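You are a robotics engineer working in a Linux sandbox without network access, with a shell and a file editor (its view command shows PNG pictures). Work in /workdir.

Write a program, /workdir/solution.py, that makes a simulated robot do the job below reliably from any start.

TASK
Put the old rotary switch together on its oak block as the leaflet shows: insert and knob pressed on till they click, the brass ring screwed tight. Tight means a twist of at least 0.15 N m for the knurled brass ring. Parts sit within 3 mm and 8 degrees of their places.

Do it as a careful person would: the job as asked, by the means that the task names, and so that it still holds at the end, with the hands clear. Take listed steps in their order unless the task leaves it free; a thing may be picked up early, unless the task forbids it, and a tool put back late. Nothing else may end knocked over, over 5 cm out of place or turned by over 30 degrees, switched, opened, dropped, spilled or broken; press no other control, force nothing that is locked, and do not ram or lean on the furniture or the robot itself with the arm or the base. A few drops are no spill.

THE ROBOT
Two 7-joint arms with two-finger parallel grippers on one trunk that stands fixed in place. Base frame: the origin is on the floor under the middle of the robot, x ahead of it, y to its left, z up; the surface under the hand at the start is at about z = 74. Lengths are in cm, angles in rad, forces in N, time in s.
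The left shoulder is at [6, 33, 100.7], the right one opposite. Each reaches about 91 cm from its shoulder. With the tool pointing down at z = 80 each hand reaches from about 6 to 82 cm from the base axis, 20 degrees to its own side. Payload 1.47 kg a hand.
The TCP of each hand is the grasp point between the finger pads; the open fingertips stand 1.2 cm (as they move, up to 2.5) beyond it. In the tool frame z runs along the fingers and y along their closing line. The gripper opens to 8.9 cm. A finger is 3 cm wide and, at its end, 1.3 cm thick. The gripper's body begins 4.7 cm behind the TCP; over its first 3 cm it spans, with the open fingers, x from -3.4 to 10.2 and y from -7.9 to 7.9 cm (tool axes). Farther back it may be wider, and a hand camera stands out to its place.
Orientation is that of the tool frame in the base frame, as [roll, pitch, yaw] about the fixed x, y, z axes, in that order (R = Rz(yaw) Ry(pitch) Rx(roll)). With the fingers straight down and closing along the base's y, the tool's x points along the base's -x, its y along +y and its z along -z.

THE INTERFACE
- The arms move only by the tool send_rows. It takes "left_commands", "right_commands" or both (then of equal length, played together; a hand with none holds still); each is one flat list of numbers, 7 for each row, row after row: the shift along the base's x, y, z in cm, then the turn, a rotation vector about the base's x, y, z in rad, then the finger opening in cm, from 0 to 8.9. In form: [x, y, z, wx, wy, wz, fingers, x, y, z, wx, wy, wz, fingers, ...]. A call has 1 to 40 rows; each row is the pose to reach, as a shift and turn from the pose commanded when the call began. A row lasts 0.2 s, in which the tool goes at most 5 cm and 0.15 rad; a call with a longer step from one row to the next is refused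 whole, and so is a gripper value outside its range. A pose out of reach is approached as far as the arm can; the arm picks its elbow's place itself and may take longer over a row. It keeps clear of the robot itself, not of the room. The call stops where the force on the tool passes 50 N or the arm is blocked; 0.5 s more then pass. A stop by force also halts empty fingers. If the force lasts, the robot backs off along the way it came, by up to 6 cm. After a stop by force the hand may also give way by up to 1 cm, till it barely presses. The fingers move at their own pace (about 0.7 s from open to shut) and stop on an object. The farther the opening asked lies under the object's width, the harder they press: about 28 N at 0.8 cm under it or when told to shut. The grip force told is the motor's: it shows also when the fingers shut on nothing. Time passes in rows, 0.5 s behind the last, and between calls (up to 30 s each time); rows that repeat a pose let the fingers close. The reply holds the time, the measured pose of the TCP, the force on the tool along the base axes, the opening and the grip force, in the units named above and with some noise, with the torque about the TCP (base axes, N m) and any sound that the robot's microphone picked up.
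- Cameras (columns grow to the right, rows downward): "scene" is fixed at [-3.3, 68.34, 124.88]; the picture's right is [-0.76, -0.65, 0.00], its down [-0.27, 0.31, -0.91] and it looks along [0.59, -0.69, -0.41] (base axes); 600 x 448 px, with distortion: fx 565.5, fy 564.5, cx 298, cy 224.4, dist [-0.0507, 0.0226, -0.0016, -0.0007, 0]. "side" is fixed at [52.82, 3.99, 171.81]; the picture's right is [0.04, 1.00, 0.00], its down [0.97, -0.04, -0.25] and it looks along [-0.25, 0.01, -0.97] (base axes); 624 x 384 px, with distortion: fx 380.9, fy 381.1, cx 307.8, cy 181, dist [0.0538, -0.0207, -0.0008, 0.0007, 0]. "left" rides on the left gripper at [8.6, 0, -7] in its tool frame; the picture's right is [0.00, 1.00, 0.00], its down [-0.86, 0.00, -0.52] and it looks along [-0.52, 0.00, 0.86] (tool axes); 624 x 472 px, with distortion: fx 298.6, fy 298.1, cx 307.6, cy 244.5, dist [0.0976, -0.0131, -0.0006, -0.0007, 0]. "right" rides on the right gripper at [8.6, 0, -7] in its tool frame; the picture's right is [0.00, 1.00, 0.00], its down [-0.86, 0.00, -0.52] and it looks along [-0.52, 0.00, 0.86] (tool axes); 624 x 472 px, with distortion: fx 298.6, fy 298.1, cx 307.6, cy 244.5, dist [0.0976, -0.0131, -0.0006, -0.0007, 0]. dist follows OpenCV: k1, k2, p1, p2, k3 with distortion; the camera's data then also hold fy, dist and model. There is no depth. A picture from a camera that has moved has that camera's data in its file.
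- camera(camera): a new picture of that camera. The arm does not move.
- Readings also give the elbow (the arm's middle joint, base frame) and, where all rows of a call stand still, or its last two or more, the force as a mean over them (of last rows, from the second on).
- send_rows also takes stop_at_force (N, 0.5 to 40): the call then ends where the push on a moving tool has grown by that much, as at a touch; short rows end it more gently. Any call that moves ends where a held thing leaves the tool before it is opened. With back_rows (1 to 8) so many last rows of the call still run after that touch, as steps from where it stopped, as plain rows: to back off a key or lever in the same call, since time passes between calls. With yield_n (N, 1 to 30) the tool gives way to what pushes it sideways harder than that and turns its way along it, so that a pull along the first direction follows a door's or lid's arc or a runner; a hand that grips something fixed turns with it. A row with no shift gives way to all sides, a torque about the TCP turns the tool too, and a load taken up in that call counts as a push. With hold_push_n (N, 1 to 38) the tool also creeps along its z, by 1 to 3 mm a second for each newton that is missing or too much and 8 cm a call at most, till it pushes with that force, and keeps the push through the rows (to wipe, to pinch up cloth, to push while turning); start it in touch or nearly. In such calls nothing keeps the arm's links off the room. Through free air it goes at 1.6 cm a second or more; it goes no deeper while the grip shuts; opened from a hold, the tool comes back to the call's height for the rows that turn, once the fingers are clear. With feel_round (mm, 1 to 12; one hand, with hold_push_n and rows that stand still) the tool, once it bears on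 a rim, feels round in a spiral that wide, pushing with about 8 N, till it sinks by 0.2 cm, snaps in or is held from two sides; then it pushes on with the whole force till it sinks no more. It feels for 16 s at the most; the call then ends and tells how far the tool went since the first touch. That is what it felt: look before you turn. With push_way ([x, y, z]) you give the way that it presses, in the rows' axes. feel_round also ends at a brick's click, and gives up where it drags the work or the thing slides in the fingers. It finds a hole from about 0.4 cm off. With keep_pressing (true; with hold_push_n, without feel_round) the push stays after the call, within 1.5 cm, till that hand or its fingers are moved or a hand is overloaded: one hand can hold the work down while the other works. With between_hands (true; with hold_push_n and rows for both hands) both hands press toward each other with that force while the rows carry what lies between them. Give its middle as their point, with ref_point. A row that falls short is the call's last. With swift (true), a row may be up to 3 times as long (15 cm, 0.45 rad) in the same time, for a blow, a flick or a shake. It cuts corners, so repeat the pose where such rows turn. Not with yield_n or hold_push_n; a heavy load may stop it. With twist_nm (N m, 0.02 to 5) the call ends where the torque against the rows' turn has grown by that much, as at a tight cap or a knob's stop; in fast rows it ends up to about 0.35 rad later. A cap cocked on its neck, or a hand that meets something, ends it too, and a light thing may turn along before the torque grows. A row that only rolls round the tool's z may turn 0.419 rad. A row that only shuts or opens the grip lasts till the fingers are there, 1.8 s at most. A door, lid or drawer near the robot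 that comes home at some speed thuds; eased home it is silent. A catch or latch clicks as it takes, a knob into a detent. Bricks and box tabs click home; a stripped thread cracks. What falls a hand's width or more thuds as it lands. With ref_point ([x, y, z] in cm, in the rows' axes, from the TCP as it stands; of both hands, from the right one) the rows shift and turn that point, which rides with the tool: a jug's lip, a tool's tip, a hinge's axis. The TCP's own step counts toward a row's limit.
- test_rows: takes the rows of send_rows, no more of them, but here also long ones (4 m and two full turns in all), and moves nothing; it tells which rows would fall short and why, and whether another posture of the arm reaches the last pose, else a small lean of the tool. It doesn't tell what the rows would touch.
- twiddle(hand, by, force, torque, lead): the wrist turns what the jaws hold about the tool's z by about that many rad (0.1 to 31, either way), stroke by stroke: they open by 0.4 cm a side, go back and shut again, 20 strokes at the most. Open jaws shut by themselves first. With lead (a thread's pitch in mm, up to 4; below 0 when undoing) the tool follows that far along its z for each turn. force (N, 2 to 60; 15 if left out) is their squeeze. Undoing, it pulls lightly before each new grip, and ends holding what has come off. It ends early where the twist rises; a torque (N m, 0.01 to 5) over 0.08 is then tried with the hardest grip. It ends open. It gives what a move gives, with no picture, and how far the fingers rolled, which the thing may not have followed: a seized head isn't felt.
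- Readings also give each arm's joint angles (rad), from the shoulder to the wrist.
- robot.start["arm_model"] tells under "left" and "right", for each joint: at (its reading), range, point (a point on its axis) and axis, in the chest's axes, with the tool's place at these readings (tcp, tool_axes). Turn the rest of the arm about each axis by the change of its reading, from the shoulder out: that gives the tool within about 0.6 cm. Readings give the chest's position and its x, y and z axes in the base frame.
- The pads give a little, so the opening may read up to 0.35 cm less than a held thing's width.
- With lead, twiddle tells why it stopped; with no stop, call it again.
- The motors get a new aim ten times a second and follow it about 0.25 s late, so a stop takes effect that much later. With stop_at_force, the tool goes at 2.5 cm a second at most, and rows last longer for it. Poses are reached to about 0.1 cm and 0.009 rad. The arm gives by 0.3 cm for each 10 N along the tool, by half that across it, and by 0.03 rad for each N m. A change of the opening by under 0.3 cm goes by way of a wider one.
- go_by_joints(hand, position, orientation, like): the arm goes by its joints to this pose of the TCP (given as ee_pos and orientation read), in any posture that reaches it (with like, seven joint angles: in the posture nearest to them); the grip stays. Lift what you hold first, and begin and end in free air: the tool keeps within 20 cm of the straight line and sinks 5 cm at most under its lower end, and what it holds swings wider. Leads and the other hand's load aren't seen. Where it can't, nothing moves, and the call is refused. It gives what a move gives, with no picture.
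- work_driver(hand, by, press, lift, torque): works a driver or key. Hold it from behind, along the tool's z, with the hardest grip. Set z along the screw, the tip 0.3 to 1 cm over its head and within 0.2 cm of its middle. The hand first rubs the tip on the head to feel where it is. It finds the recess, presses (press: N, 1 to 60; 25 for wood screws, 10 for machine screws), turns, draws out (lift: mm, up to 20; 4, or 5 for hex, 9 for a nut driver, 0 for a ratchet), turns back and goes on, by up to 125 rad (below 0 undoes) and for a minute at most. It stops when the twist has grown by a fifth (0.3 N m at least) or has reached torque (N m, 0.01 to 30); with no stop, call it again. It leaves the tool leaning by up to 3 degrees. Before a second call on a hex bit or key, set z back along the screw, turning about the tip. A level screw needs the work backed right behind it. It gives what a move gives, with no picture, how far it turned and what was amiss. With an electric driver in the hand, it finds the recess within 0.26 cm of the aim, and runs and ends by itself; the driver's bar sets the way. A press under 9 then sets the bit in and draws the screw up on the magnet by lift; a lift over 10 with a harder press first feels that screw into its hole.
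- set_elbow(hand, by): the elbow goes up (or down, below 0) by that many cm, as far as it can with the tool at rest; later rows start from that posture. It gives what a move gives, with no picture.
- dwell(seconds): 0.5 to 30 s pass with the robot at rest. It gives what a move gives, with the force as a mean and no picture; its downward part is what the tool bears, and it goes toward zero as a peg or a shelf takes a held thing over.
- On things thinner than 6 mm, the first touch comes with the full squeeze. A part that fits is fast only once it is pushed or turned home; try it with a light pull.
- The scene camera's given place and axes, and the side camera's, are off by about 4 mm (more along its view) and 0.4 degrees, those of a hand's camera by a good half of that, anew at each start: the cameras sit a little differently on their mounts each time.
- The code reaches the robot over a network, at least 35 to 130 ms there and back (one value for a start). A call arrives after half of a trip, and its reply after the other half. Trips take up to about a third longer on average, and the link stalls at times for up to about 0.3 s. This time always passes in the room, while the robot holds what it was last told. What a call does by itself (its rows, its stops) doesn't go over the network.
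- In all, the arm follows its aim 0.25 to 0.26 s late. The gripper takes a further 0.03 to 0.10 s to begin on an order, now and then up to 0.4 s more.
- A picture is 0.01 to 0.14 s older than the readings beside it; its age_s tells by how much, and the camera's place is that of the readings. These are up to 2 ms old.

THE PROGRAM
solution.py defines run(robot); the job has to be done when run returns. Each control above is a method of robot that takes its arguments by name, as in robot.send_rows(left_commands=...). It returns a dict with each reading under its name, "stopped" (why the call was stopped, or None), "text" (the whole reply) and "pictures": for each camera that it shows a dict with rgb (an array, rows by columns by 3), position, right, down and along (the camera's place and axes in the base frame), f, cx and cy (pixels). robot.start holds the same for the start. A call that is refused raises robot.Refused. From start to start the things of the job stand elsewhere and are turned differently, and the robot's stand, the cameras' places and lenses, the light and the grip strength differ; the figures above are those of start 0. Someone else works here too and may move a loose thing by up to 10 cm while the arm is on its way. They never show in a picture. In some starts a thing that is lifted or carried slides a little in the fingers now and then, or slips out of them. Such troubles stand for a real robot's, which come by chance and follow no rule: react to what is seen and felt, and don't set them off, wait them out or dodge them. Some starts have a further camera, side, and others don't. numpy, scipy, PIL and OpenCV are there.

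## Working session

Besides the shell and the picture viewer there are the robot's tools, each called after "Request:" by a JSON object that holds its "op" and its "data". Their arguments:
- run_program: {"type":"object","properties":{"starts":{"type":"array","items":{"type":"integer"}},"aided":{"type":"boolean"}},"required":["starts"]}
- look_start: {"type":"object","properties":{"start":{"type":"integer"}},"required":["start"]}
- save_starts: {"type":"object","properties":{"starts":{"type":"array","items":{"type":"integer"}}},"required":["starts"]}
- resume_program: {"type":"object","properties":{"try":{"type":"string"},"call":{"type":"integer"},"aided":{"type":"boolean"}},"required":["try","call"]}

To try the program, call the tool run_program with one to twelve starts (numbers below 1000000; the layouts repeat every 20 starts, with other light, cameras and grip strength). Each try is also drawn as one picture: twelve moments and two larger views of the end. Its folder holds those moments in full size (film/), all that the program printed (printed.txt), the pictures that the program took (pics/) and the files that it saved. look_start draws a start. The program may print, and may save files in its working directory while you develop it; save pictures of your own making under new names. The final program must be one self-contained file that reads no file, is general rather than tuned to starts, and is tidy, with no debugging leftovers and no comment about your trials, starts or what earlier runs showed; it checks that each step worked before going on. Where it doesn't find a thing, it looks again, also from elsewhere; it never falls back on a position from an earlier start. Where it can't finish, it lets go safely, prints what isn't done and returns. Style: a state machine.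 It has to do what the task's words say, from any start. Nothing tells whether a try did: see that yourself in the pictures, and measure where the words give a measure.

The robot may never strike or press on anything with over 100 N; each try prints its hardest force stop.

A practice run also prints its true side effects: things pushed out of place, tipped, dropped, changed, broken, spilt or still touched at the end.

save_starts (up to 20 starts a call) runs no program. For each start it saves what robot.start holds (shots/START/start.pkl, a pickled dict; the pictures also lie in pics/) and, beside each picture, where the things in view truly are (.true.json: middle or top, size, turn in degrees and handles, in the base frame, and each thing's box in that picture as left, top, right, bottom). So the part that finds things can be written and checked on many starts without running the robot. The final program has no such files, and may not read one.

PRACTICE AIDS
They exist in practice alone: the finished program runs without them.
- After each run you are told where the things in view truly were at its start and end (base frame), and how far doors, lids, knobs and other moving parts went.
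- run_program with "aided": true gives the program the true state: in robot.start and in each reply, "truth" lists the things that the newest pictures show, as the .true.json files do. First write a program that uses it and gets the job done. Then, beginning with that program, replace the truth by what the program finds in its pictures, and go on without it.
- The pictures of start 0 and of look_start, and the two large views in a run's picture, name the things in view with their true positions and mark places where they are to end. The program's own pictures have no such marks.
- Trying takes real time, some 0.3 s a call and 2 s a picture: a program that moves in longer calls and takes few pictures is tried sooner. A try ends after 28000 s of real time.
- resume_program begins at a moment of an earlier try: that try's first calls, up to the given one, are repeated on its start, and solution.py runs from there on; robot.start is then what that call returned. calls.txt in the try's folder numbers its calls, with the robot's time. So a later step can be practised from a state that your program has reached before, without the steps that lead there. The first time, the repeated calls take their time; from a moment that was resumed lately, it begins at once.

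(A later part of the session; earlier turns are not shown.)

```bash
cd /workdir && ls && cat build.sh && cat src/a_geometry.py
```

```text
build.sh
core.py
dbg.py
exp1.py
exp2.py
exp3.py
exp4.py
exp5.py
exp6.py
exp7.py
exp8.py
fit0.py
g0.py
lib0.py
log.py
mont.py
off.py
pics
pr.sh
runs
shots
sl.py
sol.py
solution.py
src
st.py
start0
t1.py
t2.py
t3.py
t4.py
t5.py
t6.py
tmp
#!/bin/bash
cat src/[a-e]_*.py > sol.py
"""Put the rotary switch together on its oak block: insert, cover, screw ring and wing knob.

Things are found in the hand cameras' pictures by their colours and then measured by fitting their outlines.
A state machine fetches one part after the other, seats it, and checks it by sound, force and sight.
Lengths are in cm, angles in rad, forces in N and torques in N m.
"""
from collections import Counter, namedtuple
from enum import Enum, auto

import cv2
import numpy as np
from scipy.ndimage import gaussian_filter1d
from scipy.optimize import least_squares
from scipy.spatial import ConvexHull
from scipy.spatial.transform import Rotation

TABLE = 74.0
UP = np.array([0.0, 0.0, 1.0])
DOWN = np.diag([-1.0, 1.0, -1.0])


# ---------------------------------------------------------------- poses

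def rot(vector):
    return cv2.Rodrigues(np.asarray(vector, float))[0]


def rotvec(matrix):
    return Rotation.from_matrix(matrix).as_rotvec()


def wrap(angle, period=2 * np.pi):
    return (angle + period / 2) % period - period / 2


class Pose:
    def __init__(self, p=(0, 0, 0), R=np.eye(3)):
        self.p, self.R = np.array(p, float), np.array(R, float)

    def __matmul__(self, other):
        return Pose(self.p + self.R @ other.p, self.R @ other.R)

    def __call__(self, points):
        return np.asarray(points) @ self.R.T + self.p

    def inverse(self):
        return Pose(-self.R.T @ self.p, self.R.T)

    def shifted(self, by):
        return Pose(self.p + by, self.R)

    def at_height(self, z):
        return Pose([*self.p[:2], z], self.R)

    @property
    def yaw(self):
        return float(np.arctan2(-self.R[0, 1], self.R[1, 1]))

    @property
    def tilt(self):
        return float(np.arccos(np.clip(self.R[2, 2], -1, 1)))


def upright(p, yaw=0.0):
    return Pose(p, rot(UP * yaw))


def pointing_down(p, yaw, lean=0.0):
    """A tool pose; at yaw 0 the camera is on the robot's side, and a positive lean raises it."""
    return Pose(p, rot(UP * yaw) @ rot([0, lean, 0]) @ DOWN)


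# ---------------------------------------------------------------- shapes

# Hues as (log red/green, log green/blue), counted from the table's own hue.
HUES = {"table": (0, 0), "white": (0.10, -0.04), "cream": (0.15, 0.09), "oak": (0.40, 0.28), "brown": (0.36, 0.04),
        "brass": (0.29, 0.47), "blue": (-0.4, -0.6)}
COLOUR = {name: index for index, name in enumerate([*HUES, "unknown"])}


def lathe(profile, x=0.0, facets=48):
    a = np.arange(facets) * 2 * np.pi / facets
    return np.vstack([np.c_[x + r * np.cos(a), r * np.sin(a), np.full(facets, z)] for r, z in profile])


def box(xs, ys, zs):
    return np.array([[x, y, z] for x in xs for y in ys for z in zs], float)


class Piece:
    """A convex piece of a thing, or the flat mouth of a hole. Only traced pieces have an exact outline."""

    def __init__(self, points, colour="unknown", traced=True, solid=True):
        self.points, self.colour, self.traced, self.solid = points, COLOUR[colour], traced, solid
        self.planes = np.unique(ConvexHull(points).equations.round(6), axis=0) if solid else None

    def hides(self, eye, points):
        a = self.planes[:, :3] @ eye + self.planes[:, 3] + 0.012
        b = (points - eye) @ self.planes[:, :3].T
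        t = -a / np.where(abs(b) < 1e-9, 1e-9, b)
        return np.where(b < 0, t, 0).max(1) < np.minimum(np.where(b >= 0, t, 1).min(1), 0.995)


def hole(radius, z, x=0.0):
    return Piece(lathe([(radius, z)], x, 32), solid=False)


def block_shape():
    """The origin lies under the switch's axis, and x runs toward the cable's end."""
    body = np.vstack([box((-3.4, 11.8), (-2.77, 2.77), (0.13, 1.87)), box((-3.27, 11.67), (-2.9, 2.9), (0.13, 1.87)),
                      box((-3.27, 11.67), (-2.77, 2.77), (0, 2.0))])
    pin = [(0.19, 2.0), (0.19, 2.8), (0.15, 2.98), (0.06, 3.1)]
    return [Piece(body, "oak"), hole(0.49, 2.0), Piece(box((3.9, 12.0), (-0.5, 0.5), (2.0, 3.0)), "white", False),
            *(Piece(lathe(pin, x, 12), "brass") for x in (-1.5, 1.5))]


def insert_shape():
    blade = np.vstack([box((-0.35, 0.35), (-0.14, 0.14), (3.62, 4.7)), box((-0.23, 0.23), (-0.04, 0.04), (4.89,))])
    return [Piece(lathe([(2.25, 0), (2.3, 0.05), (2.3, 1.53), (2.25, 1.58)]), "white"),
            hole(0.228, 1.58, -1.51), hole(0.228, 1.58, 1.51), Piece(lathe([(1.1, 1.58), (1.1, 2.3)]), "white", False),
            Piece(lathe([(0.69, 2.3), (0.69, 3.62)]), "brass"), Piece(blade, "white")]


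def cover_shape():
    dome = [(1.5 + 1.13 * np.cos(t), 1.42 + 1.28 * np.sin(t)) for t in np.linspace(0, np.pi / 2, 7)]
    return [Piece(lathe([(2.7, 0)] + dome), "brown"), hole(0.748, 2.7)]


def ring_shape():
    return [Piece(lathe([(1.24, 0), (1.297, 0.06), (1.297, 0.84), (1.24, 0.9)]), "brass"), hole(0.728, 0.9)]


def knob_shape():
    side = [(1.42, 0.6, 0.08), (2.0, 1.3, 0.08), (2.0, 2.09, -0.08), (1.6, 2.49, -0.08)]
    wing = [box((-x, x), (-0.42, 0.42), (z,)) for x, z, _ in side]
    wing += [box((0.08 - x, x - 0.08), (-0.5, 0.5), (z + inward,)) for x, z, inward in side]
    return [Piece(lathe([(1.09, 0), (1.09, 0.58), (0.7, 1.0)]), "cream"), Piece(np.vstack(wing), "cream")]


SHAPES = {"block": block_shape(), "insert": insert_shape(), "cover": cover_shape(), "ring": ring_shape(),
          "knob": knob_shape()}


def fingertip(opening):
    """How far the fingertips stand beyond the TCP."""
    return np.sqrt(5.5 ** 2 - (opening / 2 - 0.9) ** 2) - 3.0


def finger_shape(opening):
    pieces, tip, inner = [], fingertip(opening), opening / 2
    for s in (-1, 1):
        pad = box((-1.6, 1.6), (s * (inner - 0.08), s * (inner + 1.5)), (tip - 5.5, tip + 0.1))
        link = np.vstack([box((-2, 2), (s * inner, s * (inner + 3.4)), (tip - 6, tip - 4.4)),
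                          box((-2, 2), (s * 1.0, s * 6.0), (-6,))])
        pieces += [Piece(pad, traced=False), Piece(link, traced=False)]
    return pieces
```

```bash
cd /workdir && cat src/b_vision.py src/c_scene.py
```

```text
# ---------------------------------------------------------------- pictures

CELL = 0.25
CORNER = np.array([14.0, -66.0])
GRID = np.stack(np.meshgrid(np.arange(280), np.arange(500), indexing="ij"), -1) * CELL + CORNER


def paint(canvas, outline, value):
    cv2.fillConvexPoly(canvas, cv2.convexHull(np.round(np.clip(outline, -2000, 2000) * 8).astype(np.int32)),
                       int(value), shift=3)


def disc(radius):
    return cv2.getStructuringElement(cv2.MORPH_ELLIPSE, (2 * round(radius) + 1,) * 2)


class View:
    """One picture of a hand's camera, with each pixel's colour class."""

    def __init__(self, picture, hand, tool, opening):
        self.hand, self.tool, self.fingers = hand, tool, finger_shape(opening)
        self.f = np.array([picture["f"], picture.get("fy", picture["f"])])
        self.centre = np.array([picture["cx"], picture["cy"]])
        self.dist = np.array(picture.get("dist", np.zeros(5)), float)
        rgb = picture["rgb"].astype(np.float32)
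        r, g, b = rgb.transpose(2, 0, 1)
        self.channels = np.dstack([(r + g + b) / 3, 2 * (r - g), g - b])
        self.colours = self.classify(rgb)

    def classify(self, rgb):
        covered = np.zeros(rgb.shape[:2], np.uint8)
        for piece in self.fingers:
            paint(covered, self.project(self.tool(piece.points)), 1)
        r, g, b = np.log(cv2.GaussianBlur(rgb, (0, 0), 1.0) + 6).transpose(2, 0, 1)
        hue = np.dstack([r - g, g - b])
        sample = hue[covered == 0][::7]
        sample = sample[abs(sample[:, 0] - np.percentile(sample[:, 0], 20)) < 0.03]
        hue -= np.median(sample, axis=0)
        colours = np.argmin([((hue - known) ** 2).sum(2) for known in HUES.values()], axis=0).astype(np.uint8)
        colours[cv2.dilate(covered, disc(3)) > 0] = COLOUR["unknown"]
        return colours

    @property
    def camera(self):
        return self.tool @ self.hand.mount

    def pixels(self, local):
        x, y = (local[:, :2] / np.maximum(local[:, 2:], 0.1)).T
        k1, k2, p1, p2, k3 = self.dist
        r2 = np.minimum(x * x + y * y, 3.0)
        s = 1 + r2 * (k1 + r2 * (k2 + r2 * k3))
        bent = np.c_[x * s + 2 * p1 * x * y + p2 * (r2 + 2 * x * x), y * s + p1 * (r2 + 2 * y * y) + 2 * p2 * x * y]
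        return bent * self.f + self.centre

    def project(self, points):
        return self.pixels(self.camera.inverse()(np.atleast_2d(points)))

    def inside(self, uv, margin=4):
        size = np.array(self.colours.shape[::-1])
        return ((uv > margin) & (uv < size - 1 - margin)).all(1)

    def reaches(self, point, span):
        """Shrinking search widths in pixels, from a span in cm at this point."""
        width = span * self.f[0] / np.linalg.norm(point - self.camera.p)
        return np.geomspace(np.clip(width, 4, 16), 2, 5).round()

    def plan(self, height):
        """The colours as if seen from straight above, at this height over the table."""
        points = np.c_[GRID.reshape(-1, 2), np.full(GRID[..., 0].size, TABLE + height)]
        uv = np.clip(self.project(points), -9, 2000).reshape(GRID.shape).astype(np.float32)
        return cv2.remap(self.colours, uv, None, cv2.INTER_NEAREST, borderValue=COLOUR["unknown"])

    def hidden(self, points, bodies, own=None):
        out = np.zeros(len(points), bool)
        for pieces, pose in [(self.fingers, self.tool)] + [(SHAPES[n], p) for n, p in bodies.items()]:
            back = pose.inverse()
            eye, local = back(self.camera.p), back(points)
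            for piece in pieces:
                if piece.solid and piece is not own:
                    out |= piece.hides(eye, local)
        return out

    def outline(self, name, bodies, step=2.5):
        """The visible points of a thing's outline: in its own frame, in the picture, and their normals there."""
        pose, found = bodies[name], []
        to_camera = self.camera.inverse() @ pose
        for piece in SHAPES[name]:
            if not piece.traced:
                continue
            local = to_camera(piece.points)
            flat = (local[:, :2] / np.maximum(local[:, 2:], 0.1) * self.f).astype(np.float32)
            a = cv2.convexHull(flat, returnPoints=False).ravel()
            b = np.roll(a, -1)
            length = np.linalg.norm(flat[b] - flat[a], axis=1)
            run = np.r_[0, np.cumsum(length)]
            at = np.arange(0.5, min(run[-1], 3000), step)
            k = np.searchsorted(run, at, "right") - 1
            along = piece.points[b[k]] - piece.points[a[k]]
            points = piece.points[a[k]] + along * ((at - run[k]) / length[k])[:, None]
            along /= np.linalg.norm(along, axis=1, keepdims=True)
            found.append(np.c_[points, along][~self.hidden(pose(points), bodies, piece)])
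        points, along = np.hsplit(np.vstack(found), 2)
        uv = self.pixels(to_camera(points))
        t = self.pixels(to_camera(points + 0.01 * along)) - uv
        t /= np.linalg.norm(t, axis=1, keepdims=True) + 1e-9
        keep = self.inside(uv)
        return points[keep], uv[keep], np.c_[t[:, 1], -t[:, 0]][keep]

    def edges(self, uv, normal, reach):
        """How far along its normal each point is from the picture's nearest strong edge, and whether there is one."""
        s = np.arange(-reach - 2, reach + 2.01, 0.5)
        across = uv[:, None] + s[:, None] * normal[:, None]
        side = np.c_[-normal[:, 1], normal[:, 0]][:, None]
        profile = sum(cv2.remap(self.channels, (across + k * side).astype(np.float32), None, cv2.INTER_CUBIC,
                                borderMode=cv2.BORDER_REPLICATE) for k in (-1, 0, 1)) / 3
        slope = 2 * np.linalg.norm(gaussian_filter1d(profile, 1.2, axis=1, order=1), axis=2)
        peak = np.zeros(slope.shape, bool)
        peak[:, 4:-4] = (slope[:, 4:-4] >= slope[:, 3:-5]) & (slope[:, 4:-4] > slope[:, 5:-3])
        score = np.where(peak, slope * np.exp(-0.5 * (s / reach) ** 2), 0)
        i, row = np.clip(score.argmax(1), 1, len(s) - 2), np.arange(len(uv))
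        a, b, c = slope[row, i - 1], slope[row, i], slope[row, i + 1]
        return s[i] + 0.25 * (a - c) / np.minimum(a - 2 * b + c, -1e-6), score.max(1) > 3

    def agreement(self, names, bodies):
        """The share of these things' visible area that has the right colour; 0 if too little of them shows."""
        unknown = COLOUR["unknown"]
        drawn, whole = np.full(self.colours.shape, unknown, np.uint8), 0.0
        for name in [*names, *(n for n in bodies if n not in names and bodies[n].p[2] > TABLE + 4)]:
            for piece in SHAPES[name]:
                uv = self.project(bodies[name](piece.points))
                paint(drawn, uv, piece.colour if name in names else unknown)
                if name in names and piece.solid:
                    whole = max(whole, cv2.contourArea(cv2.convexHull(uv.astype(np.float32))))
        shown = (drawn != unknown) & (self.colours != unknown)
        if shown.sum() < max(30, 0.4 * whole):
            return 0.0
        return float(KINSHIP[drawn[shown], self.colours[shown]].mean())

    def darkness(self, points, bodies):
        uv = self.project(points)[~self.hidden(points, bodies)]
        if not len(uv):
            return -255.0
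        return -float(cv2.remap(self.channels, uv[None].astype(np.float32), None, cv2.INTER_LINEAR)[..., 0].mean())


def kinship():
    """How well a seen colour class stands for an expected one."""
    table = np.eye(len(COLOUR), dtype=np.float32)
    for a, b in (("white", "cream"), ("oak", "brass"), ("oak", "brown")):
        table[COLOUR[a], COLOUR[b]] = table[COLOUR[b], COLOUR[a]] = 0.4
    return table


KINSHIP = kinship()

# How freely a fit may shift along and turn about x, y and z.
LEVEL = (1.0, 1.0, 1e-4, 1e-4, 1e-4, 0.5)
STACKED = (0.05, 0.05, 1.0, 1e-4, 1e-4, 0.3)
IN_HAND = (0.5, 0.05, 1.0, 0.01, 0.1, 0.1)


def fit(views, names, bodies, span, freedom=LEVEL, axes=np.eye(3), calibrate=False):
    """Move the named bodies as one until their outlines lie on the pictures' edges, sought within span.

    Returns the bodies and the share of the outline that found an edge. With calibrate the camera's mount is fitted too.
    """
    bodies, hand = dict(bodies), views[0].hand
    prior = 1 / np.r_[freedom, [0.4] * 3, [0.006] * 3][:12 if calibrate else 6] ** 2
    moved, quality = np.zeros(len(prior)), 0.0
    for reach in views[0].reaches(bodies[names[0]].p, span):
        matches, count = [], 0
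        for view in views:
            for name in names:
                points, uv, normal = view.outline(name, bodies)
                if len(points):
                    offset, seen = view.edges(uv, normal, reach)
                    matches.append((view, name, points[seen], (uv + offset[:, None] * normal)[seen], normal[seen]))
                    count += len(points)
        if count < 15:
            return bodies, 0.0
        for _ in range(3):
            pivot, rows, errors = bodies[names[0]].p, [], []
            for view, name, points, target, normal in matches:
                camera, world = view.camera, bodies[name](points)
                local = camera.inverse()(world)
                uv = view.pixels(local)
                g = np.stack([((view.pixels(local + e) - uv) * normal).sum(1) for e in np.eye(3) * 1e-4], 1) / 1e-4
                w = g @ camera.R.T
                rows.append(np.c_[w @ axes, np.cross(world - pivot, w) @ axes, -g, np.cross(g, local)])
                errors.append(((uv - target) * normal).sum(1))
            J, error = np.vstack(rows)[:, :len(prior)], np.concatenate(errors)
            weight = 1 / (1 + (error / max(0.4, reach / 5)) ** 2)
            normal_matrix = J.T @ (J * weight[:, None]) + np.diag(prior)
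            step = -np.linalg.solve(normal_matrix, J.T @ (weight * error) + prior * moved)
            moved += step
            turn = rot(axes @ step[3:6])
            motion = Pose(pivot + axes @ step[:3] - turn @ pivot, turn)
            bodies.update({name: motion @ bodies[name] for name in names})
            if calibrate:
                hand.mount = hand.mount @ Pose(step[6:9], rot(step[9:]))
            quality = float((abs(error) < 1.5).sum() / count)
    return bodies, quality


def candidates(plan, group, yaws, count=3):
    """Places (x, y, yaw) where the plan has the colours of a group of bodies, with bare table round them."""
    reach = max(np.linalg.norm(pose(piece.points)[:, :2], axis=1).max() for n, pose in group.items() for piece in SHAPES[n])
    half, unknown = int((reach + 2) / CELL), COLOUR["unknown"]
    likeness = KINSHIP[:, plan]
    best, best_yaw = np.zeros(plan.shape, np.float32), np.zeros(plan.shape)
    for yaw in yaws:
        drawn, solid = np.full((2 * half + 1,) * 2, unknown, np.uint8), np.zeros((2 * half + 1,) * 2, np.uint8)
        for name, pose in group.items():
            for piece in SHAPES[name]:
                outline = (upright([0, 0, 0], yaw) @ pose)(piece.points)[:, 1::-1] / CELL + half
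                paint(drawn, outline, piece.colour)
                paint(solid, outline, 1)
        rim = (cv2.dilate(solid, disc(1.75 / CELL)) - cv2.dilate(solid, disc(0.75 / CELL))).astype(np.float32)
        inner = sum(cv2.filter2D(likeness[c], -1, (drawn == c).astype(np.float32))
                    for c in np.unique(drawn) if c != unknown) / (drawn != unknown).sum()
        around = likeness[COLOUR["table"]] + 0.4 * likeness[unknown]
        score = inner * cv2.filter2D(around, -1, rim / rim.sum())
        best_yaw[score > best] = yaw
        best = np.maximum(best, score)
    found = []
    while len(found) < count and best.max() > 0.2:
        cell = np.unravel_index(best.argmax(), best.shape)
        found.append((*GRID[cell], best_yaw[cell]))
        best[np.linalg.norm(GRID - GRID[cell], axis=2) < min(reach, 3)] = 0
    return found


# ---------------------------------------------------------------- what is known of the table

class Scene:
    """Where the things are, which of them are on the block, and where the table is bare."""

    def __init__(self):
        self.bodies, self.stack = {}, ["block"]
        self.bare = np.zeros(GRID.shape[:2], bool)
        self.room = np.zeros(self.bare.shape, np.float32)

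    def note_table(self, view):
        """Extend the map of the distance to anything tall or unseen; small islands on the table are low things."""
        self.bare |= view.plan(0) == COLOUR["table"]
        blocked = (~self.bare & (GRID[..., 0] > 30)).astype(np.uint8)
        blocked = cv2.morphologyEx(blocked, cv2.MORPH_OPEN, disc(5.5 / CELL))
        blocked = cv2.dilate(blocked, disc(2.5 / CELL)) & ~self.bare | blocked
        self.room = cv2.distanceTransform(1 - blocked, cv2.DIST_L2, 5) * CELL

    def room_at(self, points):
        cells = np.clip(np.round((points[..., :2] - CORNER) / CELL).astype(int), 0, np.array(self.bare.shape) - 1)
        return self.room[cells[..., 0], cells[..., 1]]

    def group(self, name):
        return self.stack if name == "block" else [name]

    def judge(self, view, name, bodies, span):
        """Fit a thing from a guess and rate the result by its edges and its colours."""
        names = self.group(name)
        bodies, quality = fit([view], names, bodies, span)
        if name == "insert" and quality > 0.5:
            holes = box((-1.51, 1.51), (0,), (1.6,))
            turns = [upright(bodies[name].p, yaw) for yaw in np.arange(0, np.pi, 0.06)]
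            bodies[name] = max(turns, key=lambda pose: view.darkness(pose(holes), {name: pose}))
            bodies, quality = fit([view], names, bodies, 0.15)
        return min(quality, view.agreement(names, bodies) + 0.1), bodies

    def follow(self, view, name, span=0.7):
        """Measure a thing near its known place. Returns whether it is there."""
        if name not in self.bodies:
            return False
        score, bodies = self.judge(view, name, self.bodies, span)
        if score > 0.6:
            self.bodies = bodies
        return score > 0.6

    def search(self, view, name):
        """Look for a thing in the whole picture. Returns whether it was found."""
        origin = self.bodies.get(name, Pose()).inverse()
        group = {n: origin @ self.bodies[n] if n != name else Pose() for n in self.group(name)}
        yaws = {"block": np.arange(0, np.pi, 0.1), "knob": np.arange(0, np.pi, 0.26)}.get(name, [0.0])
        middle = upright([-4.2, 0, 0]) if name == "block" else Pose()
        group = {n: middle @ pose for n, pose in group.items()}
        results = [(0.0, self.bodies)]
        for x, y, yaw in candidates(view.plan(1.0 if name == "ring" else 1.7), group, yaws):
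            for turn in {"block": (0, np.pi), "knob": (0, -0.5, 0.5)}.get(name, (0,)):
                guess = {n: upright([x, y, TABLE], yaw + turn) @ pose for n, pose in group.items()}
                results.append(self.judge(view, name, {**self.bodies, **guess}, 1.0))
            if max(score for score, _ in results) > 0.85:
                break
        score, bodies = max(results, key=lambda result: result[0])
        if score > 0.7:
            self.bodies = bodies
        self.last = sorted((round(s, 2) for s, _ in results), reverse=True)
        return score > 0.7
```

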